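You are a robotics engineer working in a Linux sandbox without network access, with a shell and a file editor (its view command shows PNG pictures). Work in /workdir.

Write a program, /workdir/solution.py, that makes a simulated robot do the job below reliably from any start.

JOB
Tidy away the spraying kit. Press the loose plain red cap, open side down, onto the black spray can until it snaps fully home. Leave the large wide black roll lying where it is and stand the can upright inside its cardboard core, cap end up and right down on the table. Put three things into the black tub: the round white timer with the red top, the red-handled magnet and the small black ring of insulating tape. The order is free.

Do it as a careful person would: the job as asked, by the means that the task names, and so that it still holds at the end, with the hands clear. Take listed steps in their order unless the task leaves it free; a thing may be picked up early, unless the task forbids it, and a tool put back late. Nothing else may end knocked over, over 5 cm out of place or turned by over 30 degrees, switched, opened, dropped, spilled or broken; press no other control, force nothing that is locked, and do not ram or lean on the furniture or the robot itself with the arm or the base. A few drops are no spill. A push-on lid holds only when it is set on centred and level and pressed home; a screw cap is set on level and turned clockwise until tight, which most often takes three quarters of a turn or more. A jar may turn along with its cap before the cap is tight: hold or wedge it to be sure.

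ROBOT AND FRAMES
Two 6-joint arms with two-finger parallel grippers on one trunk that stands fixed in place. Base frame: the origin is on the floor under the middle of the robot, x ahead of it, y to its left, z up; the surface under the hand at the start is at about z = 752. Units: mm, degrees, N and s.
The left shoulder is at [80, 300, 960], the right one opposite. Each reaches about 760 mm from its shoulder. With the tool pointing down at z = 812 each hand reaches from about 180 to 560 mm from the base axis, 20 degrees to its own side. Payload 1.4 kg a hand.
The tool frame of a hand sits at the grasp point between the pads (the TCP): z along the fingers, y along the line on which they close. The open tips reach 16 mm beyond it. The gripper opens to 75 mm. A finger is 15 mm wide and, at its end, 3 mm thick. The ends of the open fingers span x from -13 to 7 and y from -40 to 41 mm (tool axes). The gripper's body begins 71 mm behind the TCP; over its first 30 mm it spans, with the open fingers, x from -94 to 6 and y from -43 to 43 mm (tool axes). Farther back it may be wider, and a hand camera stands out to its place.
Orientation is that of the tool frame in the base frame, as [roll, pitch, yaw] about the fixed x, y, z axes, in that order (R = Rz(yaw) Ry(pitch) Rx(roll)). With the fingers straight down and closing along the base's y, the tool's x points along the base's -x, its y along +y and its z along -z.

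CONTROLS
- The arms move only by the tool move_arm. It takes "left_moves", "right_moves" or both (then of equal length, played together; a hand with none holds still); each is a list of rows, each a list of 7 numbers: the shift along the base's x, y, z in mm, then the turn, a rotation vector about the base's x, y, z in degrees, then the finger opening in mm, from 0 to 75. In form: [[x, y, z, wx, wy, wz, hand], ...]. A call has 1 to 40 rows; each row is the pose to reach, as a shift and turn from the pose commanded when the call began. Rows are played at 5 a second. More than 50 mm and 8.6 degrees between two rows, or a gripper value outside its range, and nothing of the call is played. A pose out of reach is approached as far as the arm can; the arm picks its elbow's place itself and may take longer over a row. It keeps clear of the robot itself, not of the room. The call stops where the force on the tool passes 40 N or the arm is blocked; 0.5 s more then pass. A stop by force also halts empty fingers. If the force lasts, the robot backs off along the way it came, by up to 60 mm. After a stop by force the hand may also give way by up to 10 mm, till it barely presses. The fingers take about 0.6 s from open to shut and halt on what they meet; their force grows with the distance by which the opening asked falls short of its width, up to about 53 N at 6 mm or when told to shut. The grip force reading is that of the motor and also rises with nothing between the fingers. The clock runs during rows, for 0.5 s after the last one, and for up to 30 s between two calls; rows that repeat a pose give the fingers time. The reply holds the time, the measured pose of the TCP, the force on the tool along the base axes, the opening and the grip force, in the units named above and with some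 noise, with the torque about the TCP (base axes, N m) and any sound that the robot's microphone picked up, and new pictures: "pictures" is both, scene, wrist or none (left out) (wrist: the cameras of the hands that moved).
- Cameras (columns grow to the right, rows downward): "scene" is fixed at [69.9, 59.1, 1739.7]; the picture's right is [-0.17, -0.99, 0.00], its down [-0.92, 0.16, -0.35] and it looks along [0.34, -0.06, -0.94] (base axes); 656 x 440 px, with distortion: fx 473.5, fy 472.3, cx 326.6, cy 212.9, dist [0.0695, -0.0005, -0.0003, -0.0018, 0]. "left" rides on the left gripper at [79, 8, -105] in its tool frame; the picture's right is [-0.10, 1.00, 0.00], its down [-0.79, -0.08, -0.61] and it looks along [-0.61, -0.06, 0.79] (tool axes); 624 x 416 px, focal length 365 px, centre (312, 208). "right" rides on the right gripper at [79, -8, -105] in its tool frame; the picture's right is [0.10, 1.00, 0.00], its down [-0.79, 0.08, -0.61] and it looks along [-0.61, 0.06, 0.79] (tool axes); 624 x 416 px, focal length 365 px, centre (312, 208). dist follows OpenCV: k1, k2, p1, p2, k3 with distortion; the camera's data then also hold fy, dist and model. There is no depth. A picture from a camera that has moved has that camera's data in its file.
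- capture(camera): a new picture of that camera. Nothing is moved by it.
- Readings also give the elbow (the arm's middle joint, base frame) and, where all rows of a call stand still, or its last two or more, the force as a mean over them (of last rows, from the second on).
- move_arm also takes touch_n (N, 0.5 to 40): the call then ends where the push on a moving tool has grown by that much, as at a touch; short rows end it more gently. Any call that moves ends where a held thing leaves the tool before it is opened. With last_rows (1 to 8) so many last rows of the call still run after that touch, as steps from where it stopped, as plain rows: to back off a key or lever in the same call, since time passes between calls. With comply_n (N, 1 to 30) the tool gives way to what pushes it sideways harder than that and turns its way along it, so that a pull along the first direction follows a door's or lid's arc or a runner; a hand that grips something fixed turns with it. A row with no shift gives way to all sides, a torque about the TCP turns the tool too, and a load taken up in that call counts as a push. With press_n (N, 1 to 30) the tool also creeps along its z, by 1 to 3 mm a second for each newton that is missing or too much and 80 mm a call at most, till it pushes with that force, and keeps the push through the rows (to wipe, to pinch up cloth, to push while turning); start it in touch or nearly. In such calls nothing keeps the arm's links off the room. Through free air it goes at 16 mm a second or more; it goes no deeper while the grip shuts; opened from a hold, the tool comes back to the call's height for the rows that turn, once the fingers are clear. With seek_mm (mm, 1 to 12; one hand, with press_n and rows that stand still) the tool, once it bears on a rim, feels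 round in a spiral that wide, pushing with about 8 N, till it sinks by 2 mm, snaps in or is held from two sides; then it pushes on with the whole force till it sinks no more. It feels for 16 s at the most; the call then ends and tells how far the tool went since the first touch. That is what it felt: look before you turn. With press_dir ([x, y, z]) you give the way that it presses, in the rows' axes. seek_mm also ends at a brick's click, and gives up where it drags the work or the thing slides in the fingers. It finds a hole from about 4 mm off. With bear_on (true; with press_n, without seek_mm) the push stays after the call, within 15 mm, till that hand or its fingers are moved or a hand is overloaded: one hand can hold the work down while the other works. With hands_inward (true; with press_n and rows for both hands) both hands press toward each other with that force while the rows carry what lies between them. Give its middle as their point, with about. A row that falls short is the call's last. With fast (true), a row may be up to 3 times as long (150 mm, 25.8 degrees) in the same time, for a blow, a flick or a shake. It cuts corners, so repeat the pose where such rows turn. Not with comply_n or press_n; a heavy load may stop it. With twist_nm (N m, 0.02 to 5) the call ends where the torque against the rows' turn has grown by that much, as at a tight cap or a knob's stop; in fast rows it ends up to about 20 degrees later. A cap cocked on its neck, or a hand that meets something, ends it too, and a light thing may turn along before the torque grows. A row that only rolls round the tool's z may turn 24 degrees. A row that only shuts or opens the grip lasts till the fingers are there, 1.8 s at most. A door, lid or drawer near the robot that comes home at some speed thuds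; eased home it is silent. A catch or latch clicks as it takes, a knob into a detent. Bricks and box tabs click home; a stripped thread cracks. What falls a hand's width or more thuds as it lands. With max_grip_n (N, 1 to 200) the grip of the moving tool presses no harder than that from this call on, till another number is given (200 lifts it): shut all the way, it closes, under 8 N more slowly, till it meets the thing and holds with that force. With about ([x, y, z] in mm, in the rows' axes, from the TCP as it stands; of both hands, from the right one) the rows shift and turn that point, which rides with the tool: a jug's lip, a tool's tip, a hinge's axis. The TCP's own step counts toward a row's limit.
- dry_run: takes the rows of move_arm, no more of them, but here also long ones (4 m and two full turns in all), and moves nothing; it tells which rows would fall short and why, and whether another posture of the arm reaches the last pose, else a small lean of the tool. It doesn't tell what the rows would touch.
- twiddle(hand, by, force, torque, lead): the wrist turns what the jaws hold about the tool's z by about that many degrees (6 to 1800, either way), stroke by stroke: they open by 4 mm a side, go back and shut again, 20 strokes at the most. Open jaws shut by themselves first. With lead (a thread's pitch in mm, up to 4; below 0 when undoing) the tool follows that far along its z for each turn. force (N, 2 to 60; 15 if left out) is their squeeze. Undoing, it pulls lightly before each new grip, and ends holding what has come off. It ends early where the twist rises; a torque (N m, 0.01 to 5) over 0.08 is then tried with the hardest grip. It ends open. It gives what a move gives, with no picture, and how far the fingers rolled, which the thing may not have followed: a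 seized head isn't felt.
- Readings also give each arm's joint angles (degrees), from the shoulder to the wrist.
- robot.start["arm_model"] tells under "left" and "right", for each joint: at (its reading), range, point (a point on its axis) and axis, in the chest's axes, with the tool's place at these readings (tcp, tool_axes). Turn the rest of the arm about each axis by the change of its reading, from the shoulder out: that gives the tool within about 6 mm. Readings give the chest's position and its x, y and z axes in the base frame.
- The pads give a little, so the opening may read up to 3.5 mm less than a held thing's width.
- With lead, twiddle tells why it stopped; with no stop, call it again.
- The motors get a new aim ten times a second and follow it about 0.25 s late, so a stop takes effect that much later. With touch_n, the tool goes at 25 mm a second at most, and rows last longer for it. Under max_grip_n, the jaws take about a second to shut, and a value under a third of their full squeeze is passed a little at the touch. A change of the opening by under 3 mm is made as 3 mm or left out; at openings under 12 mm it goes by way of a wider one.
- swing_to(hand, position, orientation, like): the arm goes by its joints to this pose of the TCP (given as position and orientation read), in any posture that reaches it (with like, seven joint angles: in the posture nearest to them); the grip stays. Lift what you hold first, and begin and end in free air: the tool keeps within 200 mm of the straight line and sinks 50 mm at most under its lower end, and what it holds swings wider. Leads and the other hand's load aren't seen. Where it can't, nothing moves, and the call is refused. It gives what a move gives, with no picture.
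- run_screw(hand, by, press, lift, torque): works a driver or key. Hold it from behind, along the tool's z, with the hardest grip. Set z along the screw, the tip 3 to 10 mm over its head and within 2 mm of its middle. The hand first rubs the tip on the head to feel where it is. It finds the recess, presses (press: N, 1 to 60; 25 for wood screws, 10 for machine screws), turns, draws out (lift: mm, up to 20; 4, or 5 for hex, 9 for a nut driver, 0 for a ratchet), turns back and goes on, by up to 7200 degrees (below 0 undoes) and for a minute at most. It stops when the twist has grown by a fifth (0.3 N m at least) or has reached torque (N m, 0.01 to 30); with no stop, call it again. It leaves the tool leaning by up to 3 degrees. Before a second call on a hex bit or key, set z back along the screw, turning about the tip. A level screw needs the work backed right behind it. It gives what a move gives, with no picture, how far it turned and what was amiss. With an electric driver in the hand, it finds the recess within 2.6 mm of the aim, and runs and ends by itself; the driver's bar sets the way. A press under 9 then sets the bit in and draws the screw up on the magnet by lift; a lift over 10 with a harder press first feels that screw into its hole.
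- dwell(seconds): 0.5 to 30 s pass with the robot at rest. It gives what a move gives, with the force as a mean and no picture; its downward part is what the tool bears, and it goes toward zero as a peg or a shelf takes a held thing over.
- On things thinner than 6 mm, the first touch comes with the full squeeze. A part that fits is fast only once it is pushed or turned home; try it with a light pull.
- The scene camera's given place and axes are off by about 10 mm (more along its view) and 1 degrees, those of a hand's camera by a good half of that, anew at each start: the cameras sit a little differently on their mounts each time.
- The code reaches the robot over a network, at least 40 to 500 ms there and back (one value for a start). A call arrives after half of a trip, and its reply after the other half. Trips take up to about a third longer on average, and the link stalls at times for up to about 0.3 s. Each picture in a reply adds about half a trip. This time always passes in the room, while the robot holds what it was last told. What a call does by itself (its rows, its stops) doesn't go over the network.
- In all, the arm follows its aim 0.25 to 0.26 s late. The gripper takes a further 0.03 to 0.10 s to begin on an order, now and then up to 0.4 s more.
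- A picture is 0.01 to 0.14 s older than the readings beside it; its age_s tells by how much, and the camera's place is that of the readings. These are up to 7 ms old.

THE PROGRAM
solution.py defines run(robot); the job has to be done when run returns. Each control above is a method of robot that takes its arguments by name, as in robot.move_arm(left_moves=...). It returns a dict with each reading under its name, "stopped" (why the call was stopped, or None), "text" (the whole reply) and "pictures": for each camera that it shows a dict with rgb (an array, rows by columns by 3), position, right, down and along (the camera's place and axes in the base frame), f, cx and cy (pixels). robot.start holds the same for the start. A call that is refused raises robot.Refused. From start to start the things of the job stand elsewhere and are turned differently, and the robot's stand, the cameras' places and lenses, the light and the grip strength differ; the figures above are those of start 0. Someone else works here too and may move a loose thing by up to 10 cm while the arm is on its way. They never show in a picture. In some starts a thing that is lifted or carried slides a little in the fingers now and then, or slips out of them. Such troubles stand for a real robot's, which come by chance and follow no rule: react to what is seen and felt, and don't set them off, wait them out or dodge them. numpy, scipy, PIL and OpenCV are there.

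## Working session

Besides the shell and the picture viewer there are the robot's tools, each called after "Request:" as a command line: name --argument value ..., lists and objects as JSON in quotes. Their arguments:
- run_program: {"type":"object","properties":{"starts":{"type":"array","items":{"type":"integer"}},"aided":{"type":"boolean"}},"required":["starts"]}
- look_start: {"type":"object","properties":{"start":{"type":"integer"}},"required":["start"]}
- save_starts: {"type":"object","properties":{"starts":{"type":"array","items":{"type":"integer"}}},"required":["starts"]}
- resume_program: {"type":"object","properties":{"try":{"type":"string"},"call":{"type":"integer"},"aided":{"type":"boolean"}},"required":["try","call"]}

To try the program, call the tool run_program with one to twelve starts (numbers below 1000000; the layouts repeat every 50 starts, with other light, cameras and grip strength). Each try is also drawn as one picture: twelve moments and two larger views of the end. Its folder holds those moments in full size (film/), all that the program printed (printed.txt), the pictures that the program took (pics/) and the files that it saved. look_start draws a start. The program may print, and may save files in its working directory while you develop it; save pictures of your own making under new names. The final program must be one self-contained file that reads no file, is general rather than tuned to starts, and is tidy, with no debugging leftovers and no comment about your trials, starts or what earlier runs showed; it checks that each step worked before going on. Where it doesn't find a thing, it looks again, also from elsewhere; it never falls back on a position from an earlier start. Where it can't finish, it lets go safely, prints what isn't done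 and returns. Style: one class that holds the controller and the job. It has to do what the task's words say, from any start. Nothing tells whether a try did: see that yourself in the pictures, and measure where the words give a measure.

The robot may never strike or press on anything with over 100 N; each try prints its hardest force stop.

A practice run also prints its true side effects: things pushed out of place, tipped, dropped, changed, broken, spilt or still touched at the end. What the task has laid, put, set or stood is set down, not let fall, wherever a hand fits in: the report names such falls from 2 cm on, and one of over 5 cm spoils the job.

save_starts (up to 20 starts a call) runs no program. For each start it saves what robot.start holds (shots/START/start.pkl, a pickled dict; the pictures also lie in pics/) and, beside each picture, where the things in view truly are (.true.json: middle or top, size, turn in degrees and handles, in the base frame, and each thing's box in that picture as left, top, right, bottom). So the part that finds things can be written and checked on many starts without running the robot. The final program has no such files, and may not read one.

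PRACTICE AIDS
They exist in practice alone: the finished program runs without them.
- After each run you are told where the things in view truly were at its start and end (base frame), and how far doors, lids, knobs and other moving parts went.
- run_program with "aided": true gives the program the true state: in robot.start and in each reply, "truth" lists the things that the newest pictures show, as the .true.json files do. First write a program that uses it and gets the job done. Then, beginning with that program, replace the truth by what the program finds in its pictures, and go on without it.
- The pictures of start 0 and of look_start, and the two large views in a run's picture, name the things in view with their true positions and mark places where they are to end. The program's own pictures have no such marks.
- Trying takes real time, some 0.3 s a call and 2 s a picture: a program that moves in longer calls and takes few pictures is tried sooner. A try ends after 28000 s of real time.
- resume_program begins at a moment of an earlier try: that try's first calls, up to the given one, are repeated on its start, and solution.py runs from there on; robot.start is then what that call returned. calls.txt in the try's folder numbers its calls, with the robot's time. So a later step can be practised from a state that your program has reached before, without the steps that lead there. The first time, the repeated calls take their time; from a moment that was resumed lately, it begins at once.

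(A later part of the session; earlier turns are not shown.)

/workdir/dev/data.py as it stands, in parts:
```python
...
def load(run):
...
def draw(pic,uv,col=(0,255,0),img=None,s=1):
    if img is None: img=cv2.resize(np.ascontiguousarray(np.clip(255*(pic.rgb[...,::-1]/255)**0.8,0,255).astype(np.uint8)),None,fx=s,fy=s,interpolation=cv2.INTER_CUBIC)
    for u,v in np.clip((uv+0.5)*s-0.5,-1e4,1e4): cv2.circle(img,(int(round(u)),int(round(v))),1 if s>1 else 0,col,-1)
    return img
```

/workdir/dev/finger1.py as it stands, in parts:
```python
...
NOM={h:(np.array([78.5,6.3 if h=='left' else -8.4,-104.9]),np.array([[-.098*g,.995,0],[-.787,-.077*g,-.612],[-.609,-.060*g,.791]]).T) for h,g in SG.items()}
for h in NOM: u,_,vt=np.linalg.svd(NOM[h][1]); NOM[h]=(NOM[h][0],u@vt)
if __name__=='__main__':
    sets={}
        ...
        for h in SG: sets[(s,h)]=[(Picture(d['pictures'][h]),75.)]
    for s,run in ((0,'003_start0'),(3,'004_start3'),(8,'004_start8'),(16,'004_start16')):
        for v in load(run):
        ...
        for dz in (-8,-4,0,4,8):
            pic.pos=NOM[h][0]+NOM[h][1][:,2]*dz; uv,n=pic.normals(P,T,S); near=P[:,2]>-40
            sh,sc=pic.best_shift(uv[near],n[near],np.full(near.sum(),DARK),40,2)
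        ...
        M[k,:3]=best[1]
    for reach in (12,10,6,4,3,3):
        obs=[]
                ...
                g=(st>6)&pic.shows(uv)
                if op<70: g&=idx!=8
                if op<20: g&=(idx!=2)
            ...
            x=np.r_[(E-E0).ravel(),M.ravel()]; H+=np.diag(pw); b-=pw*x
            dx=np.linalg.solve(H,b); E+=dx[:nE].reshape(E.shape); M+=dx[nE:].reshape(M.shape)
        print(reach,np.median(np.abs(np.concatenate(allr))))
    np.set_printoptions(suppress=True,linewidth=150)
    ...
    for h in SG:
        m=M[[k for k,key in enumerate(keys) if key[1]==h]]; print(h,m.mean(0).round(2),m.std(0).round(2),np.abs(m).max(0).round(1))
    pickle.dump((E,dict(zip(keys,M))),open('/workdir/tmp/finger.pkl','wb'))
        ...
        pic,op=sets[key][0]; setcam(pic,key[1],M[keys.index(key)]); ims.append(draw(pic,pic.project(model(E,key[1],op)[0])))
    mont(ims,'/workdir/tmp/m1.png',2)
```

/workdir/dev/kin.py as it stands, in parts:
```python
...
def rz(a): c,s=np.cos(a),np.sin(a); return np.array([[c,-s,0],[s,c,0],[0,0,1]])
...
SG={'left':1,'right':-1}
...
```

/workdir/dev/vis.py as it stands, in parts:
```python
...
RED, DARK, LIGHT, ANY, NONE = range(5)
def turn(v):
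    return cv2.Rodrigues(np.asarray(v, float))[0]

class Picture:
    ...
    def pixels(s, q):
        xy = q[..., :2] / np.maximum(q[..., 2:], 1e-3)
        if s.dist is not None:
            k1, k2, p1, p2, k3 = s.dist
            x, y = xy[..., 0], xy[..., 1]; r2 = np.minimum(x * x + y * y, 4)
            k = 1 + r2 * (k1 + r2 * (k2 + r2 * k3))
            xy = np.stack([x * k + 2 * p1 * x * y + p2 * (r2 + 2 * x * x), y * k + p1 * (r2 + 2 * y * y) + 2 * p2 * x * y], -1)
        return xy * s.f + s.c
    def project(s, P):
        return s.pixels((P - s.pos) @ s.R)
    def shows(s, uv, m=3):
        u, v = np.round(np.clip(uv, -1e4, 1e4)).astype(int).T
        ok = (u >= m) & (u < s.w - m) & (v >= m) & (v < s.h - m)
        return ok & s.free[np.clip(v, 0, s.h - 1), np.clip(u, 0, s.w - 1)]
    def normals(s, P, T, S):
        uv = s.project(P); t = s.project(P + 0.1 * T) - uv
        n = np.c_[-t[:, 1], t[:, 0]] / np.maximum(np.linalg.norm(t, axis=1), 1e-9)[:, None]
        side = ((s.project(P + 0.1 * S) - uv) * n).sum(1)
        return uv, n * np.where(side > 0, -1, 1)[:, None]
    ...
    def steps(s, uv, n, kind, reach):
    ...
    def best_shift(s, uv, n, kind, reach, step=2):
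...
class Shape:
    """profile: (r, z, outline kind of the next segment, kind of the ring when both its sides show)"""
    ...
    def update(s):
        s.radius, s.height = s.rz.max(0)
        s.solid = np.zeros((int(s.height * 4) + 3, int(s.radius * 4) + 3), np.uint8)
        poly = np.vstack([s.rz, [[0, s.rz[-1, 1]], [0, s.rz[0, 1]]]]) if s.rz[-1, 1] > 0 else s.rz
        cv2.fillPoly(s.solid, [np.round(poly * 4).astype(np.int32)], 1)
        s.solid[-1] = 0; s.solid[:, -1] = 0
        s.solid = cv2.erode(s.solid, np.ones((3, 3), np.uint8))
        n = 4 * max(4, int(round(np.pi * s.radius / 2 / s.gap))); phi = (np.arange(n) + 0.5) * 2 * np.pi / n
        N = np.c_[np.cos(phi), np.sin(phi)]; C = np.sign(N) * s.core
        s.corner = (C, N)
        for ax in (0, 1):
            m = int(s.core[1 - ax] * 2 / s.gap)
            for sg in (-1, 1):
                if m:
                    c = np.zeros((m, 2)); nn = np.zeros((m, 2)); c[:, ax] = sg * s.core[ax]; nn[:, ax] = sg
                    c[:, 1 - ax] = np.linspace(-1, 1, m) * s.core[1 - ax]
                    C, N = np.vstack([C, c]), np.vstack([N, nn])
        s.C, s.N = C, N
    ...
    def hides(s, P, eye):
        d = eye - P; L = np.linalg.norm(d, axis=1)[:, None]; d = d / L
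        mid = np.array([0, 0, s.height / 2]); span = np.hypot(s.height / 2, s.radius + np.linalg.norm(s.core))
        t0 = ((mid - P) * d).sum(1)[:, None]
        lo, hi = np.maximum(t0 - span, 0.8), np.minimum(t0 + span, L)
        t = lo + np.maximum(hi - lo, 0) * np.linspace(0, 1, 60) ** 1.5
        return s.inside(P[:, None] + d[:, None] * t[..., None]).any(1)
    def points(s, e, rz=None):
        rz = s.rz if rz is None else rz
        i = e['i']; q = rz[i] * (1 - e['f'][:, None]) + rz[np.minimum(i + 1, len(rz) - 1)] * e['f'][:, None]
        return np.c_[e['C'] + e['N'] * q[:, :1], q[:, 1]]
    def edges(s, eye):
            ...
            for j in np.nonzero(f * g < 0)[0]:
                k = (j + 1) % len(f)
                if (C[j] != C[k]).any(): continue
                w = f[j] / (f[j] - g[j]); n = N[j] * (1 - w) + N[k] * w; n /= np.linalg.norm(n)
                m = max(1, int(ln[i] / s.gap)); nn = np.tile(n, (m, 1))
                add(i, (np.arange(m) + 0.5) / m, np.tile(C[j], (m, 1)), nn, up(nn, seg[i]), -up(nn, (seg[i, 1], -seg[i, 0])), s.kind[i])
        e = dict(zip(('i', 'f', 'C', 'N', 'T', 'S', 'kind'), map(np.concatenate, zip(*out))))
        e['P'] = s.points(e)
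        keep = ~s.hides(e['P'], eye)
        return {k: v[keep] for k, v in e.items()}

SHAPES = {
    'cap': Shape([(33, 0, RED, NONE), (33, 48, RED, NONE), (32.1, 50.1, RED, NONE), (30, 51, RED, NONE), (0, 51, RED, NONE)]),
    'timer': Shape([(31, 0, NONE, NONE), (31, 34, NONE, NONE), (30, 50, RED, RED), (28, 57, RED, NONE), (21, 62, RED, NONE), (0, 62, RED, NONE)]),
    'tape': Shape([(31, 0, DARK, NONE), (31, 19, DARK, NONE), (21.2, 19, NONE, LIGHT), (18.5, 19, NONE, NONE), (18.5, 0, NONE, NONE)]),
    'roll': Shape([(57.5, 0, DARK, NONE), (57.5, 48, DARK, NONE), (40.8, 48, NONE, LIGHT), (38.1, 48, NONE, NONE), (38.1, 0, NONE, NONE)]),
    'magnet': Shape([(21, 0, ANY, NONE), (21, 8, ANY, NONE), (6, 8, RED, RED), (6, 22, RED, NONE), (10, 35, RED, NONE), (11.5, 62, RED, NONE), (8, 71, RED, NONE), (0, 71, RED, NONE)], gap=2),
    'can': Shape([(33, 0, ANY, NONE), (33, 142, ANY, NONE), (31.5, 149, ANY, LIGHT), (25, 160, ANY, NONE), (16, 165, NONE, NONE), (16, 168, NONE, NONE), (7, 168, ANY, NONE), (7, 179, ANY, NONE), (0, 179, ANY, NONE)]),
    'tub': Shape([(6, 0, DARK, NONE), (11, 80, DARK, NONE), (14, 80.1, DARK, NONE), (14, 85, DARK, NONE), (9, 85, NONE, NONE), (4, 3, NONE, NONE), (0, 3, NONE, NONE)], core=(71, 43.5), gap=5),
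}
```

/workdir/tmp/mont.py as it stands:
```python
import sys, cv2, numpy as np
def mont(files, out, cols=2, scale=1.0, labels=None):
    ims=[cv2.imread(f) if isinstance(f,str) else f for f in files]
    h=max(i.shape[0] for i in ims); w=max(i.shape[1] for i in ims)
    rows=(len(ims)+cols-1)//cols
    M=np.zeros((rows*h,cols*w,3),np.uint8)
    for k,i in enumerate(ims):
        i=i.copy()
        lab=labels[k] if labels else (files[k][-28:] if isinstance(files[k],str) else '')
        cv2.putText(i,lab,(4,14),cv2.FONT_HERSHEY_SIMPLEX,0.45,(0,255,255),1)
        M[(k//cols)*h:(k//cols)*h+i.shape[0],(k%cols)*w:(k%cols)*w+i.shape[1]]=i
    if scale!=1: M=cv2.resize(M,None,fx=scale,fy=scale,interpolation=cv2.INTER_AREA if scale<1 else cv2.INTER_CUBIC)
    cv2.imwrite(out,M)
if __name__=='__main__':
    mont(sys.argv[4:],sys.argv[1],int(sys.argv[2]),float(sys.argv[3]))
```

```bash
cd /workdir/dev; python3 - <<'EOF'
s=open('finger1.py').read()
a=s.index('LINES='); b=s.index('E0=')
s=s[:a]+'''def lines(t):
    X=6.5
    return [(2,(X,39.7+t[0],12),(X,42.8+t[1],-7),(0,-1,0)),(2,(X,45+t[2],-15),(X,58+t[3],-44),(0,-1,0)),(2,(-9+t[4],37.5+t[5],13),(-40+t[6],38.5+t[7],-28),(0,1,0)),(2,(X,38.2,16),(X,38.7,16),(0,0,-1)),
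       (-1,(X,60+t[8],-55),(X,60+t[8],-65),(0,-1,0)),(1,(X,60+t[8],-54),(X,60+t[8],-58),(0,-1,0)),(1,(3,60+t[8],-60.5+t[9]),(-24,60+t[8],-60.5+t[9]),(0,-1,0)),(-1,(X,25,-62.4+t[10]),(X,8,-62.4+t[10]),(0,0,-1)),(0,(-.5+t[11],2,-69+t[12]),(-.5+t[11],16,-69+t[12]),(0,0,-1)),(-1,(0,60+t[8],-68.8+t[13]),(-18,60+t[8],-68.8+t[13]),(0,-1,0))]
NT=14
LINES=lines(np.zeros(NT))
def EE(t): return np.array([[l[1],l[2]] for l in lines(t)],float)
B=np.stack([(EE(np.eye(NT)[i])-EE(np.zeros(NT))).ravel() for i in range(NT)],1)
'''+s[b:]
s=s.replace("for reach in (12,10,6,4,3,3):","for reach in (14,12,10,8,6,4,3,3,3):")
s=s.replace("dx=np.linalg.solve(H,b);","Z=np.zeros((len(b),NT+M.size)); Z[:nE,:NT]=B; Z[nE:,NT:]=np.eye(M.size); dx=Z@np.linalg.solve(Z.T@H@Z,Z.T@b);")
s=s.replace("                if op<70","                if reach<5 and np.mean((np.abs(d)<1)[g])<0.7: g[:]=False; bad.add(keys[k]); continue\n                if op<70")
s=s.replace("        obs=[]\n","        obs=[]; bad=set()\n").replace("print(reach,","print(reach,bad,")
s=s.replace("if key[1]==h]]","if key[1]==h and key not in bad]]")
s=s.replace("near=P[:,2]>-40","near=P[:,2]>-70")
open('finger1.py','w').write(s)
EOF
python3 finger1.py; python3 - <<'EOF'
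import pickle, numpy as np
E,M=pickle.load(open('/workdir/tmp/finger.pkl','rb'))
for k in M:
    if k[0] in (0,3,8,16): print(k,M[k].round(2))
EOF
```

```text
14 set() 0.4104383214124385
12 set() 0.26929540847269606
10 set() 0.22328412041238285
8 set() 0.1961163410033071
6 set() 0.1656715493306452
4 {(8, 'left'), (3, 'left'), (32, 'left'), (29, 'left'), (16, 'right'), (16, 'left'), (0, 'left'), (14, 'left'), (28, 'left'), (3, 'right'), (8, 'right'), (5, 'left')} 0.12997742817163244
3 {(8, 'left'), (3, 'left'), (32, 'left'), (29, 'left'), (16, 'right'), (16, 'left'), (0, 'left'), (14, 'left'), (28, 'left'), (3, 'right'), (8, 'right'), (5, 'left')} 0.1247328041124928
3 {(8, 'left'), (3, 'left'), (32, 'left'), (29, 'left'), (16, 'right'), (16, 'left'), (0, 'left'), (14, 'left'), (28, 'left'), (3, 'right'), (8, 'right'), (5, 'left')} 0.12466341836170423
3 {(8, 'left'), (3, 'left'), (32, 'left'), (29, 'left'), (16, 'right'), (16, 'left'), (0, 'left'), (14, 'left'), (28, 'left'), (3, 'right'), (8, 'right'), (5, 'left')} 0.12422338378329689
[[  6.5   40.95  12.     6.5   44.3   -7.  ]
 [  6.5   46.75 -15.     6.5   58.86 -44.  ]
 [ -7.89  37.21  13.   -45.41  39.42 -28.  ]
 [  6.5   38.2   16.     6.5   38.7   16.  ]
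 [  6.5   60.83 -55.     6.5   60.83 -65.  ]
 [  6.5   60.83 -54.     6.5   60.83 -58.  ]
 [  3.    60.83 -61.8  -24.    60.83 -61.8 ]
 [  6.5   25.   -62.44   6.5    8.   -62.44]
 [ -0.96   2.   -69.    -0.96  16.   -69.  ]
 [  0.    60.83 -66.86 -18.    60.83 -66.86]]
left [ 2.    1.92  0.72 -0.08  0.11 -0.1 ] [4.37 4.36 4.92 0.36 0.33 0.3 ] [13.1 10.1 11.   0.9  0.7  0.7]
right [ 0.43  0.    1.16 -0.06  0.16  0.02] [4.49 3.44 6.18 0.38 0.24 0.34] [ 9.5  7.5 13.5  0.8  0.6  1. ]
(0, 'left') [ 3.19  2.88 -7.33  0.3   0.93  0.1 ]
(0, 'right') [ 2.18 -5.76 -7.12 -0.36  0.03  0.47]
(3, 'left') [ 0.27  2.91 -3.45  0.03  0.45 -0.05]
(3, 'right') [-0.56  0.68  6.1   0.01 -0.12  0.48]
(8, 'left') [ 3.08  4.26  0.82 -0.02 -0.53 -0.06]
(8, 'right') [ 1.27  0.42 -3.67 -0.7  -0.   -0.44]
(16, 'left') [ 2.82 -7.76  1.18 -0.37  0.19 -0.07]
(16, 'right') [ 5.86  1.16 -1.89 -0.03 -0.34 -0.47]
```

```bash
cd /workdir/dev; cat > grip.py <<'EOF'
import cv2, numpy as np
from vis import *
FINGER_LINES = [((-1, 1), (6, 40.95, 12), (6, 44.3, -7), (0, -1, 0)), ((-1, 1), (6, 46.75, -15), (6, 58.85, -44), (0, -1, 0)),
    ((-1, 1), (-8.4, 37.2, 13), (-45.9, 39.4, -28), (0, 1, 0)), ((-1, 1), (6, 38.2, 16), (6, 38.7, 16), (0, 0, -1)),
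    ((-1,), (6, 60.8, -55), (6, 60.8, -65), (0, -1, 0)), ((1,), (2.5, 60.8, -61.8), (-24, 60.8, -61.8), (0, -1, 0)),
    ((-1,), (6, 25, -62.45), (6, 8, -62.45), (0, 0, -1)), ((0,), (-1.45, 2, -69), (-1.45, 16, -69), (0, 0, -1))]
def box(xs, ys, zs): return [(x, y, z) for x in xs for y in ys for z in zs]
def gripper_parts(hand, opening):
    parts = []
    for side in (-1, 1):
        pieces = [[(6, 37.5, 16), (6, 40.5, 16), (-7, 37.5, 17), (6, 44.5, -9), (6, 37.5, -9), (-29, 38.3, -9)],
                  [(6, 44.5, -9), (6, 61, -49), (-29, 38.3, -9), (6, 38, -9)] + box((6, -82), (41, 61), (-68 if side < 0 else -62,))]
        if side < 0: pieces.append(box((6, -60), (0, 61), (-62.4, -70))); pieces.append(box((6, -60), (0, 32), (-62.4, -78)))
        parts += [(np.array(p, float) + [0, (opening - 75) / 2, 0]) * [1, side, 1] for p in pieces]
    parts.append(np.array(box((-1, -90), (-43, 43), (-69, -90)), float))
    return [p * [1, 1 if hand == 'right' else -1, 1] for p in parts]
def gripper_mask(pic, hand, opening, pos, R, grow=4):
    m = np.zeros((pic.h, pic.w), np.uint8)
    for p in gripper_parts(hand, opening):
        uv = pic.pixels((p - pos) @ R)
        cv2.fillConvexPoly(m, cv2.convexHull(np.round(np.clip(uv, -3000, 3000)).astype(np.int32)), 1)
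    return cv2.dilate(m, np.ones((2 * grow + 1,) * 2, np.uint8)) > 0
EOF
cat > cal1.py <<'EOF'
from data import *
from grip import *
from finger1 import NOM
from mont import mont
np.set_printoptions(suppress=True,linewidth=170,precision=2)
E,Ms=pickle.load(open('/workdir/tmp/finger.pkl','rb'))
def world_edges(pic,things,names=None):
    out=[]
    for k,(p,R) in things.items():
        if names and k not in names: continue
        c=(p+[0,0,SHAPES[k].height/2]-pic.pos)@pic.R
        if c[2]<30 or np.abs(c[:2]).max()>1.6*c[2]+60: continue
        e=SHAPES[k].edges(R.T@(pic.pos-p)); P=e['P']@R.T+p
        g=((P-pic.pos)@pic.R[:,2]>20)&pic.shows(pic.project(P))
        for k2,(p2,R2) in things.items():
            if k2!=k and g.any(): g[g]&=~SHAPES[k2].hides((P[g]-p2)@R2,R2.T@(pic.pos-p2))
        if g.sum()>5:
            e={a:b[g] for a,b in e.items()}; e.update(name=k,W=P[g],TW=e['T']@R.T,SW=e['S']@R.T,p=p,R=R); out.append(e)
    return out
def cat(es,k): return np.concatenate([e[k] for e in es])
def measure(pic,things,reach):
    es=world_edges(pic,things)
    for e in es:
        uv,n=pic.normals(e['W'],e['TW'],e['SW']); d,st=pic.steps(uv,n,e['kind'],reach); e.update(q=uv+n*d[:,None],n=n,d=d,w=np.clip((st-1.5)/6,0,1))
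    return es
def camjac(pic,W,n):
    u0=pic.project(W); J=[]
    for a in range(6):
        dx=np.eye(6)[a]*1e-3; J.append(((pic.pixels((W-pic.pos-dx[:3])@(turn(dx[3:]*D)@pic.R))-u0)*n).sum(1)/1e-3)
    return np.stack(J,1)
def refine(pic,things,reaches):
    for reach in reaches:
        es=measure(pic,things,reach); W,q,n,w=(cat(es,k) for k in('W','q','n','w'))
        for it in range(3):
            r=((pic.project(W)-q)*n).sum(1); J=camjac(pic,W,n); ww=w/(1+(r/(reach/4))**2)
            H=J.T@(J*ww[:,None]); dx=-np.linalg.solve(H+np.diag([.05]*3+[.5]*3),J.T@(ww*r)); pic.pos=pic.pos+dx[:3]; pic.R=turn(dx[3:]*D)@pic.R
    return H,np.mean(np.abs(r[w>0.3])<1.2),len(es),np.median(np.abs(r[w>.3]))
def prep(v,s):
    h=v['cam']; pic=Picture(v['pic']); m=Ms[(s,h)]
    v['C']=NOM[h][0]+m[:3]-[.5,0,0]; v['A']=turn(m[3:]*D)@NOM[h][1]
    pic.free=~gripper_mask(pic,h,v['open'],v['C'],v['A']); pic.pos=v['tcp']+v['Rt']@v['C']; pic.R=v['Rt']@v['A']; v['P']=pic
    return pic
if __name__=='__main__':
    views=[]
    for s,run in ((0,'003_start0'),(3,'004_start3'),(8,'004_start8'),(16,'004_start16')):
        for v in load(run):
            if v['cam']=='scene' or v['open']<74: continue
            pic=prep(v,s); v['s']=s; best=None; p0,R0=pic.pos,pic.R
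            es=world_edges(pic,v['things'])
            if not es: continue
            cands=[]
            for roll in (-4,-2,0,2,4):
                pic.R=R0@rz(roll*D); uv,n=pic.normals(cat(es,'W'),cat(es,'TW'),cat(es,'SW')); k=max(1,len(uv)//200)
                sh,sc=pic.best_shift(uv[::k],n[::k],cat(es,'kind')[::k],54,3); cands.append((sc,pic.R@turn([sh[1]/400,-sh[0]/400,0])))
            pic.R=max(cands,key=lambda c:c[0])[1]
            v['H'],v['inl'],v['no'],v['med']=refine(pic,v['things'],(14,12,10,8,6,4,3,3)); views.append(v)
    print(np.array([v['inl'] for v in views]))
    # joint refinement of the profiles
    good=[v for v in views if v['inl']>0.55 and v['no']>=2]
    off={};n=0
    for k,S in SHAPES.items(): off[k]=n; n+=S.rz.size
    rz0={k:S.rz.copy() for k,S in SHAPES.items()}
    for reach in (5,4,3,3,2,2):
        Hs=np.zeros((n,n)); bs=np.zeros(n)
        for v in good:
            pic=v['P']; v['H'],v['inl'],v['no'],v['med']=refine(pic,v['things'],(reach,)); es=measure(pic,v['things'],reach); Js=[]
            for e in es:
                S=SHAPES[e['name']]; J=np.zeros((len(e['n']),n)); u0=pic.project(e['W'])
                for a in range(S.rz.size):
                    z=S.rz.copy(); z.flat[a]+=.01; J[:,off[e['name']]+a]=((pic.project(S.points(e,z)@e['R'].T+e['p'])-u0)*e['n']).sum(1)/.01
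                Js.append(J)
            Js=np.vstack(Js); Jc=camjac(pic,cat(es,'W'),cat(es,'n')); r=-cat(es,'d'); w=cat(es,'w')/(1+(r/(reach/4))**2)
            A=Js.T@(Js*w[:,None]); Bm=Js.T@(Jc*w[:,None]); Ci=np.linalg.inv(Jc.T@(Jc*w[:,None])+1e-3*np.eye(6))
            Hs+=A-Bm@Ci@Bm.T; bs+=-Js.T@(w*r)+Bm@Ci@(Jc.T@(w*r))
        x=np.concatenate([(S.rz-rz0[k]).ravel() for k,S in SHAPES.items()]); pw=np.concatenate([np.where((rz0[k]==0)|(rz0[k]==rz0[k].max(0))&[False,k!='timer'],1e6,1.).ravel() for k in SHAPES])
        dx=np.linalg.solve(Hs+np.diag(pw),bs-pw*x)
        for k,S in SHAPES.items(): S.rz=S.rz+dx[off[k]:off[k]+S.rz.size].reshape(-1,2); S.rz[rz0[k]==0]=0; S.update()
        print(reach,np.mean([v['med'] for v in good]),np.mean([v['inl'] for v in good]))
    for k,S in SHAPES.items(): print(k,S.rz.round(1).tolist())
    for v in views: v['H'],v['inl'],v['no'],v['med']=refine(v['P'],v['things'],(6,4,3,2))
    pickle.dump([{**{k:v[k] for k in v if k not in('P','pic')},'pos':v['P'].pos,'R':v['P'].R} for v in views],open('/workdir/tmp/views.pkl','wb'))
    ims=[]
    for v in [v for v in views if v['s']==0 and v['i'] in (9,19,45,47,53,57)][:6]:
        es=measure(v['P'],v['things'],3); im=draw(v['P'],v['P'].project(cat(es,'W')),s=1.5); im[cv2.resize(v['P'].free.astype(np.uint8),im.shape[1::-1])==0]//=2; ims.append(im[:450])
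    mont(ims,'/workdir/tmp/m1.png',2)
EOF
time python3 cal1.py
```

```text
[0.85 0.87 0.78 0.73 0.77 0.75 0.75 0.84 0.73 0.7  0.87 0.79 0.93 0.77 0.82 0.78 0.86 0.88 0.65 0.7  0.69 0.9  0.82 0.77 0.74 0.67 0.68 0.8  0.75 0.74 0.71 0.64 0.96
 0.97 0.71 0.72 0.73 0.76 0.72 0.74 0.69 0.69 0.72 0.89 0.94 0.95 0.68 0.78 0.77 0.77 0.73 0.87 0.77 0.82 0.78 0.8  0.93 0.72 0.75 0.77 0.76 0.81 0.78 0.8  0.71 0.58
 0.69 0.67 0.73 0.83 0.67 0.65 0.68 0.77 0.74 0.74 0.8  0.71 0.72 0.82 0.66 0.83 0.78 0.76 1.   0.99 0.83 1.   1.   1.   0.87 0.78 0.71 0.82 0.79 0.84 0.85 0.85 0.86
 0.78 0.74 0.8  0.84 0.84 0.77 0.81 0.81 0.75 0.79 0.84 0.86 0.83 0.77 0.89 0.73 0.82 0.81 0.78 0.95 0.83 0.81 0.87 0.86]
5 0.6046140893231728 0.737707392204868
4 0.3690948549129757 0.8504620749941594
3 0.327442704937556 0.8626230673757259
3 0.3125993356555578 0.8796256955291002
2 0.2892783606021255 0.8932831139008752
2 0.258219827494128 0.9211403550564384
cap [[32.0, 0.0], [31.8, 46.6], [30.7, 49.6], [28.6, 51.0], [0.0, 51.0]]
timer [[31.0, 0.0], [31.0, 34.0], [30.4, 50.1], [27.9, 56.8], [20.0, 60.9], [0.0, 62.0]]
tape [[30.7, 0.0], [30.7, 19.0], [20.6, 19.0], [18.5, 19.0], [18.5, 0.0]]
roll [[57.2, 0.0], [57.2, 48.0], [41.2, 48.0], [38.1, 48.0], [38.1, 0.0]]
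magnet [[20.6, 0.0], [20.9, 9.4], [6.4, 12.1], [6.2, 21.9], [11.1, 36.0], [12.4, 62.1], [8.0, 71.0], [0.0, 71.0]]
can [[31.4, 0.0], [32.4, 140.6], [31.3, 146.4], [24.7, 158.7], [15.4, 164.4], [16.0, 168.0], [8.7, 168.3], [6.4, 179.0], [0.0, 179.0]]
tub [[4.8, 0.0], [15.3, 79.4], [17.8, 80.5], [17.7, 85.0], [8.9, 85.0], [4.0, 3.0], [0.0, 3.0]]
real	2m21.385s
user	3m1.213s
sys	0m9.050s
```

View /workdir/tmp/m1.png

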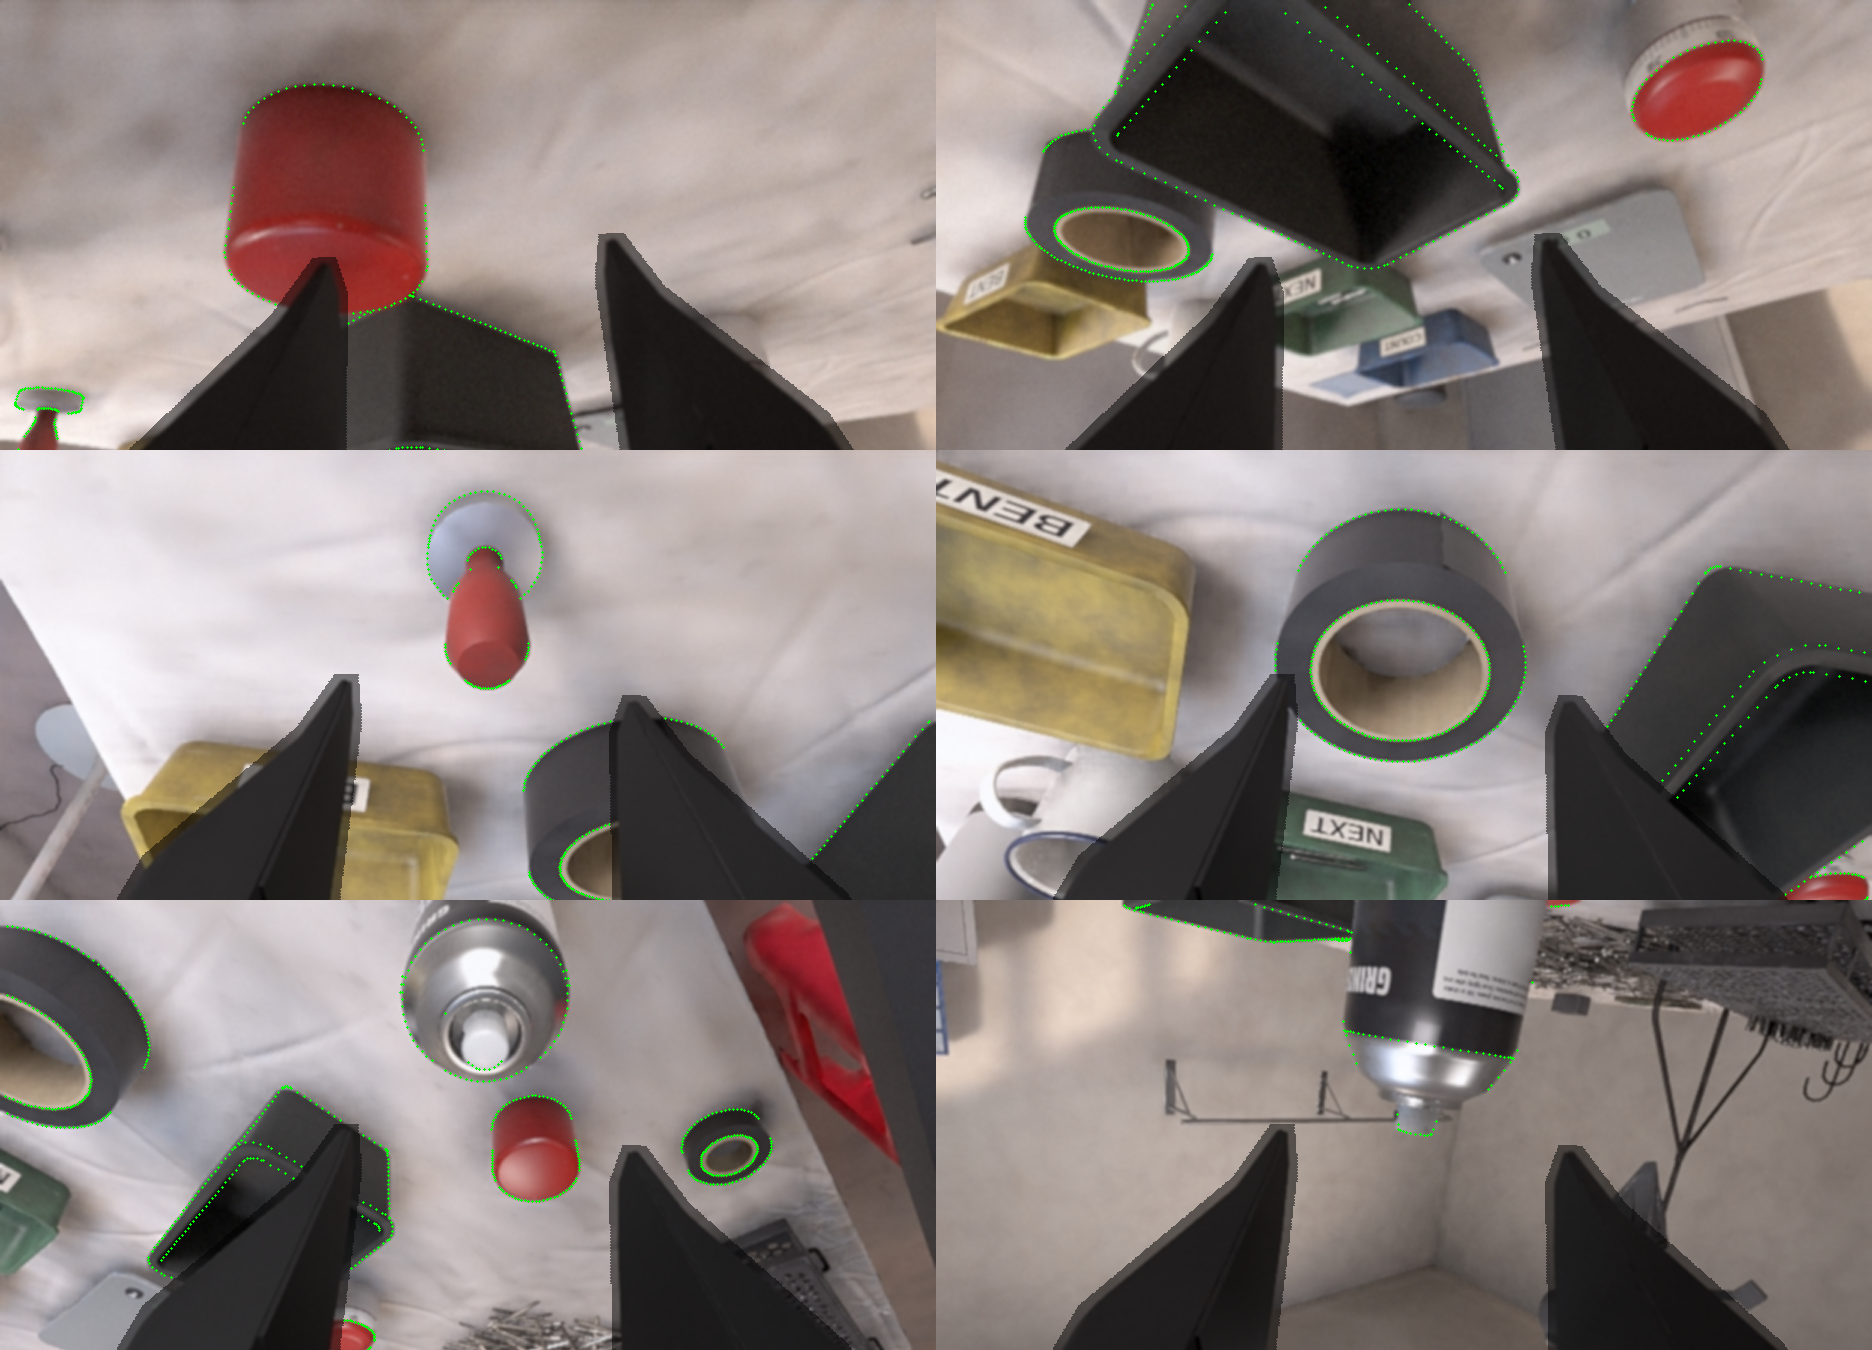

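```bash
cd /workdir/dev; python3 - <<'EOF'
s=open('vis.py').read()
s=s.replace("s.solid = cv2.erode(s.solid, np.ones((3, 3), np.uint8))","s.solid = cv2.erode(s.solid, np.ones((7, 7), np.uint8))")
s=s.replace("keep = ~s.hides(e['P'], eye)\n","keep = ~s.hides(e['P'], eye)\n        dark = keep & (e['kind'] == DARK)\n        if dark.any() and s.core.any(): keep[dark] = ~s.hides(e['P'][dark], 4 * e['P'][dark] - 3 * eye)\n")
s=s.replace("d = eye - P; L","d = eye - P; L")
a=s.index('SHAPES = {')
s=s[:a]+'''SHAPES = {
    'cap': Shape([(32.2, 0, RED, NONE), (32, 47, RED, NONE), (30.9, 49.8, RED, NONE), (28.6, 51, RED, NONE), (0, 51, RED, NONE)]),
    'timer': Shape([(31, 0, NONE, NONE), (31, 34, NONE, NONE), (30.4, 50.1, RED, RED), (27.9, 56.8, RED, NONE), (20, 61, RED, NONE), (0, 62, RED, NONE)]),
    'tape': Shape([(30.7, 0, DARK, NONE), (30.7, 19, DARK, NONE), (20.6, 19, NONE, LIGHT), (18.5, 19, NONE, NONE), (18.5, 0, NONE, NONE)]),
    'roll': Shape([(57.2, 0, DARK, NONE), (57.2, 48, DARK, NONE), (41.2, 48, NONE, LIGHT), (38.1, 48, NONE, NONE), (38.1, 0, NONE, NONE)]),
    'magnet': Shape([(20.8, 0, ANY, NONE), (20.9, 10, ANY, NONE), (6.4, 12, RED, RED), (6.2, 22, RED, NONE), (11.1, 36, RED, NONE), (12.4, 62, RED, NONE), (8, 71, RED, NONE), (0, 71, RED, NONE)], gap=2),
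    'can': Shape([(32.7, 0, ANY, NONE), (32.7, 140.6, ANY, NONE), (31.3, 146.4, ANY, LIGHT), (24.7, 158.7, ANY, NONE), (15.4, 164.4, NONE, NONE), (16, 168, NONE, NONE), (7, 168, ANY, NONE), (6.5, 179, ANY, NONE), (0, 179, ANY, NONE)]),
    'tub': Shape([(9, 0, DARK, NONE), (19, 79.4, DARK, NONE), (21.7, 80.5, DARK, NONE), (21.7, 85, DARK, NONE), (15, 85, NONE, NONE), (6, 3, NONE, NONE), (0, 3, NONE, NONE)], core=(67, 39.5), gap=5),
}
'''
open('vis.py','w').write(s)
EOF
export OPENBLAS_NUM_THREADS=1; python3 cal1.py | tail -8; cat > cal2.py <<'EOF'
from data import *
np.set_printoptions(suppress=True,linewidth=170,precision=1)
V=pickle.load(open('/workdir/tmp/views.pkl','rb'))
for v in V:
    Rt=v['R']@v['A'].T; p=v['pos']-Rt@v['C']; v['dp']=p-v['tcp']; v['dr']=np.degrees(Rot.from_matrix(Rt@v['Rt'].T).as_rotvec()); v['sd']=np.sqrt(np.diag(np.linalg.inv(v['H']+1e-6*np.eye(6))))
if __name__=='__main__':
  for s in (0,3):
    for h in SG:
        print(s,h)
        for v in V:
            if v['s']==s and v['cam']==h and v['no']>=2: print('  ',v['i'],v['q'].round().astype(int),'dp',v['dp'],'dr',v['dr'],'tool',v['Rt'].T@v['dr'],'sd %.1f %.2f'%(v['sd'][:3].max(),v['sd'][3:].max()))
EOF
python3 cal2.py
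```

```text
2 0.2499546549187251 0.9238906046214701
cap [[32.1, 0.0], [31.7, 46.8], [30.6, 49.5], [28.2, 51.0], [0.0, 51.0]]
timer [[31.0, 0.0], [31.0, 34.0], [30.5, 50.1], [27.8, 56.9], [19.9, 60.9], [0.0, 62.0]]
tape [[30.6, 0.0], [30.7, 19.0], [20.6, 19.0], [18.5, 19.0], [18.5, 0.0]]
roll [[57.0, 0.0], [57.1, 48.0], [41.2, 48.0], [38.1, 48.0], [38.1, 0.0]]
magnet [[20.6, 0.0], [20.9, 9.5], [6.7, 12.5], [6.5, 22.4], [11.4, 37.0], [12.4, 62.0], [8.0, 71.0], [0.0, 71.0]]
can [[31.6, 0.0], [32.2, 140.5], [31.3, 145.5], [24.9, 158.1], [15.7, 164.4], [16.0, 168.0], [8.9, 167.2], [6.2, 179.0], [0.0, 179.0]]
tub [[8.8, 0.0], [20.7, 79.3], [22.1, 80.1], [21.7, 85.0], [18.3, 85.0], [6.0, 3.0], [0.0, 3.0]]
0 left
   0 [ 0 27 93 60 90  0] dp [ 2.2  2.3 10.2] dr [2.2 0.9 0.4] tool [-2.2  0.9 -0.4] sd 9.9 1.24
   1 [ 0 25 74 82 90  0] dp [ 2.4  3.5 -3.8] dr [0.4 0.4 0.9] tool [-0.3  0.4 -0.9] sd 3.9 0.72
   3 [ 20   4 100  66  90   0] dp [0.2 1.7 2.4] dr [ 1.4 -0.1  1.3] tool [-1.6  0.4 -1. ] sd 0.7 0.09
   5 [30 30 71 79 90  0] dp [1.3 1.4 1.2] dr [ 1.7 -1.   1.1] tool [-2.  -0.1 -1.1] sd 0.7 0.09
   7 [30 34 91 55 90  0] dp [1.8 1.7 0.7] dr [ 1.6 -0.5  1.1] tool [-1.7  0.4 -1.1] sd 0.5 0.12
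   9 [ 30  13 130   8  90   0] dp [-0.9  2.7 -0.8] dr [ 1.1 -0.2  1.4] tool [-1.6  0.4 -0.8] sd 0.3 0.06
   11 [ 32  17 131  33  90   0] dp [2.8 2.6 1.1] dr [ 2.7 -1.3  1.1] tool [-2.9  0.3 -1.2] sd 0.5 0.18
   13 [ 32   4 119  57  90   0] dp [0.9 0.1 1.5] dr [ 2.8 -1.4  1.2] tool [-3.1  0.3 -1.2] sd 0.6 0.13
   15 [19 36 75 49 90  0] dp [-2.8  0.1  0.5] dr [ 1.3 -0.3  1.4] tool [-1.7  0.1 -0.9] sd 1.0 0.18
   17 [15 45 81  9 90  0] dp [-1.2  0.2 -1.3] dr [0.1 0.8 0.2] tool [-0.1  0.8 -0.3] sd 1.2 0.39
   19 [30 35 68 47 90  0] dp [-1.   0.9 -0.5] dr [1.4 0.  1.8] tool [-1.9  0.7 -0.9] sd 0.8 0.16
   21 [31 41 69 24 90  0] dp [-1.5  0.1 -2.6] dr [1.  0.2 1.7] tool [-1.8  0.7 -0.6] sd 1.6 0.26
   23 [30  9 88 53 90  0] dp [-0.4 -1.   2.5] dr [1.5 0.3 1.6] tool [-1.7  1.  -0.9] sd 1.1 0.15
0 right
   0 [ 0 27 93 60 90  0] dp [ 0.4 -0.2  0.9] dr [ 0.8 -0.5  3. ] tool [-0.8 -0.5 -3. ] sd 0.5 0.09
   43 [ 0 25 70 86 90  0] dp [1.2 0.4 1.5] dr [ 0.9 -0.5  3.2] tool [-0.9 -0.5 -3.2] sd 0.8 0.14
   45 [ -2  28 100  43  90   0] dp [-0.2  0.9  1.7] dr [ 0.3 -0.3  3.4] tool [-0.9 -0.3 -3.3] sd 0.3 0.07
   47 [10 43 63 64 90  0] dp [-0.8 -1.9  0.4] dr [ 0.1 -0.3  3.2] tool [-0.6 -0.3 -3.2] sd 0.5 0.13
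   49 [10 36 88 27 90  0] dp [-2.2 -0.6  0.1] dr [-1.1 -0.4  3.6] tool [-0.8 -0.2 -3.8] sd 0.4 0.15
   51 [ 22  -7 106  66  90   0] dp [-0.3 -0.8  1.1] dr [-0.2 -0.4  3.2] tool [-0.5 -0.3 -3.2] sd 0.2 0.03
   53 [42 10 89 72 90  0] dp [-0.9  0.2 -0.3] dr [-0.3 -0.2  3.5] tool [-0.2  0.  -3.5] sd 0.2 0.03
   55 [ 41 -26 128  37  90   0] dp [-1.8 -1.1 -1.1] dr [-1.8 -1.4  3.1] tool [-0.3  0.2 -3.8] sd 0.3 0.03
   57 [ 41 -71 173   7  90   0] dp [-0.4 -2.2 -0. ] dr [-2.5 -3.   2.1] tool [-0.7 -0.5 -4.3] sd 0.8 0.22
3 left
   0 [ 0 27 93 60 90  0] dp [ 0.3 -0.   1.6] dr [-1.1  3.9 -0.1] tool [1.1 3.9 0.1] sd 1.0 0.21
   2 [36 15 75 79 90  0] dp [ 2.3 11.1 -1.6] dr [ 2.1  3.8 -0.1] tool [0.6 4.3 0. ] sd 0.7 0.10
   3 [27 33 50 77 90 -1] dp [-1.1  8.3 -5.4] dr [ 1.6  3.8 -0.5] tool [0.5 4.  0.3] sd 0.4 0.05
   4 [13 15 79 72 90  0] dp [-2.   4.5 -3.3] dr [ 0.1  4.1 -0.4] tool [0.8 4.  0.2] sd 0.7 0.09
   10 [ 62  13 124   1  99  10] dp [ 10.8  19.  -12.3] dr [ 4.7  2.5 -0.8] tool [-0.3  5.2  1.4] sd 0.5 0.09
   12 [ 62  14 125   0  99  10] dp [ 10.   19.5 -12.6] dr [ 4.7  2.5 -0.8] tool [-0.3  5.2  1.4] sd 0.5 0.09
   15 [ 30 -34 151  21  91   9] dp [  1.5   9.3 -11.5] dr [ 1.9  3.7 -0.7] tool [-0.   4.2  0.5] sd 0.4 0.05
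   18 [14 28 93 43 88  9] dp [-1.5  5.6 -2.7] dr [ 0.1  4.1 -0.6] tool [0.4 4.1 0.2] sd 0.3 0.08
   21 [ 29 -41 148  27  94  42] dp [  1.6   9.5 -13.9] dr [ 1.9  3.5 -0.6] tool [-2.3  3.3  0.7] sd 0.4 0.06
   29 [ 27  -9 114  47  85   9] dp [ 0.2  9.6 -6.4] dr [ 1.6  3.9 -0.7] tool [-0.   4.3  0. ] sd 0.4 0.06
   32 [  9   7 131  15  90  28] dp [-1.9  2.8 -6.2] dr [ 0.2  4.1 -0.5] tool [-1.4  3.9  0.2] sd 0.3 0.08
   35 [ 30  -3 102  58  89   1] dp [ 0.9 11.2 -4.5] dr [ 1.6  4.  -0.3] tool [ 0.6  4.2 -0.1] sd 0.5 0.06
   38 [ 46 -16 143  15  77 -12] dp [ 4.2 15.7 -9.2] dr [ 2.9  3.3 -0.6] tool [ 1.5  4.1 -0.7] sd 0.5 0.08
   40 [ 46 -15 144  15  77 -12] dp [ 3.3 16.2 -9.3] dr [ 2.8  3.2 -0.3] tool [ 1.3  4.  -0.9] sd 0.5 0.07
   43 [ 38  -6 112  37  80  14] dp [ 2.5 12.3 -9.4] dr [ 2.4  3.5 -0.8] tool [-0.4  4.3 -0.3] sd 0.3 0.05
3 right
   0 [ 0 27 93 60 90  0] dp [-1.4  1.5  2.9] dr [-0.3 -1.8 -1.7] tool [ 0.3 -1.9  1.6] sd 0.6 0.15
   48 [36 15 74 80 90  0] dp [-3.   3.1  1.6] dr [ 0.8 -1.2 -1.1] tool [ 0.2 -1.4  1.1] sd 0.3 0.04
   49 [27 31 53 76 90  0] dp [-2.5  2.7  1.9] dr [ 0.7 -1.2 -0.9] tool [ 0.2 -1.4  0.9] sd 0.3 0.04
   50 [14 16 77 72 90  1] dp [-1.7  2.4  2.4] dr [ 0.6 -1.3 -1. ] tool [ 0.  -1.4  1. ] sd 0.3 0.04
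   56 [ 65  35 101   5 109 -22] dp [-3.8 -0.8 -0.9] dr [ 1.1 -0.3 -0.5] tool [ 0.5 -0.7  0.9] sd 0.4 0.08
   58 [ 65  36 102   4 109 -23] dp [-4.5 -0.8 -1.2] dr [ 1.1 -0.3 -0.5] tool [ 0.5 -0.7  0.9] sd 0.3 0.08
   61 [ 67  24 107   7 100 -20] dp [-4.7 -0.3 -0.6] dr [ 1.  -0.2 -0.7] tool [ 0.6 -0.7  0.8] sd 1.7 0.38
   64 [ 21 -13 156  -4  67 -30] dp [-3.1 -1.8  3.7] dr [ 0.8 -0.9 -0.7] tool [ 0.9 -1.1  0.3] sd 0.2 0.04
   67 [ 52 -14 122  30  88  -6] dp [-5.8  0.7  2.3] dr [ 1.  -0.5 -0.6] tool [ 0.4 -1.   0.6] sd 0.4 0.05
   70 [ 18   9 115  38  94  17] dp [-1.7 -0.1  3.2] dr [ 1.  -1.3 -0.9] tool [-0.7 -1.3  1.1] sd 0.4 0.08
   72 [ 18  10 115  39  94  17] dp [-1.5 -0.   2.7] dr [ 1.  -1.3 -0.9] tool [-0.6 -1.3  1.1] sd 0.4 0.08
   75 [28  8 89 64 90 -8] dp [-2.8  1.2  2.7] dr [ 0.8 -1.1 -1.2] tool [ 0.5 -1.3  1.2] sd 0.3 0.04
   78 [ 54  29 102   6  88 -16] dp [-3.1 -1.8  0.3] dr [ 0.9 -0.4 -0.8] tool [ 0.6 -0.8  0.7] sd 0.4 0.08
   81 [  8 -37 131  49  81 -16] dp [-3.4  0.8  3.7] dr [ 0.9 -1.4 -0.7] tool [ 0.4 -1.6  0.7] sd 0.3 0.04
   84 [ 55  22 106   8  96   7] dp [-5.6  0.3  0.7] dr [ 1.  -0.4 -0.4] tool [-0.  -1.   0.6] sd 0.4 0.08
   86 [ 55  23 107   8  96   7] dp [-5.2  0.6  0.4] dr [ 0.9 -0.4 -0.4] tool [ 0.  -0.9  0.5] sd 0.4 0.08
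   89 [ 22  44  35  80  81 -10] dp [-1.2  1.8  2.1] dr [ 0.8 -0.9 -0.7] tool [ 0.1 -1.3  0.6] sd 0.9 0.11
```

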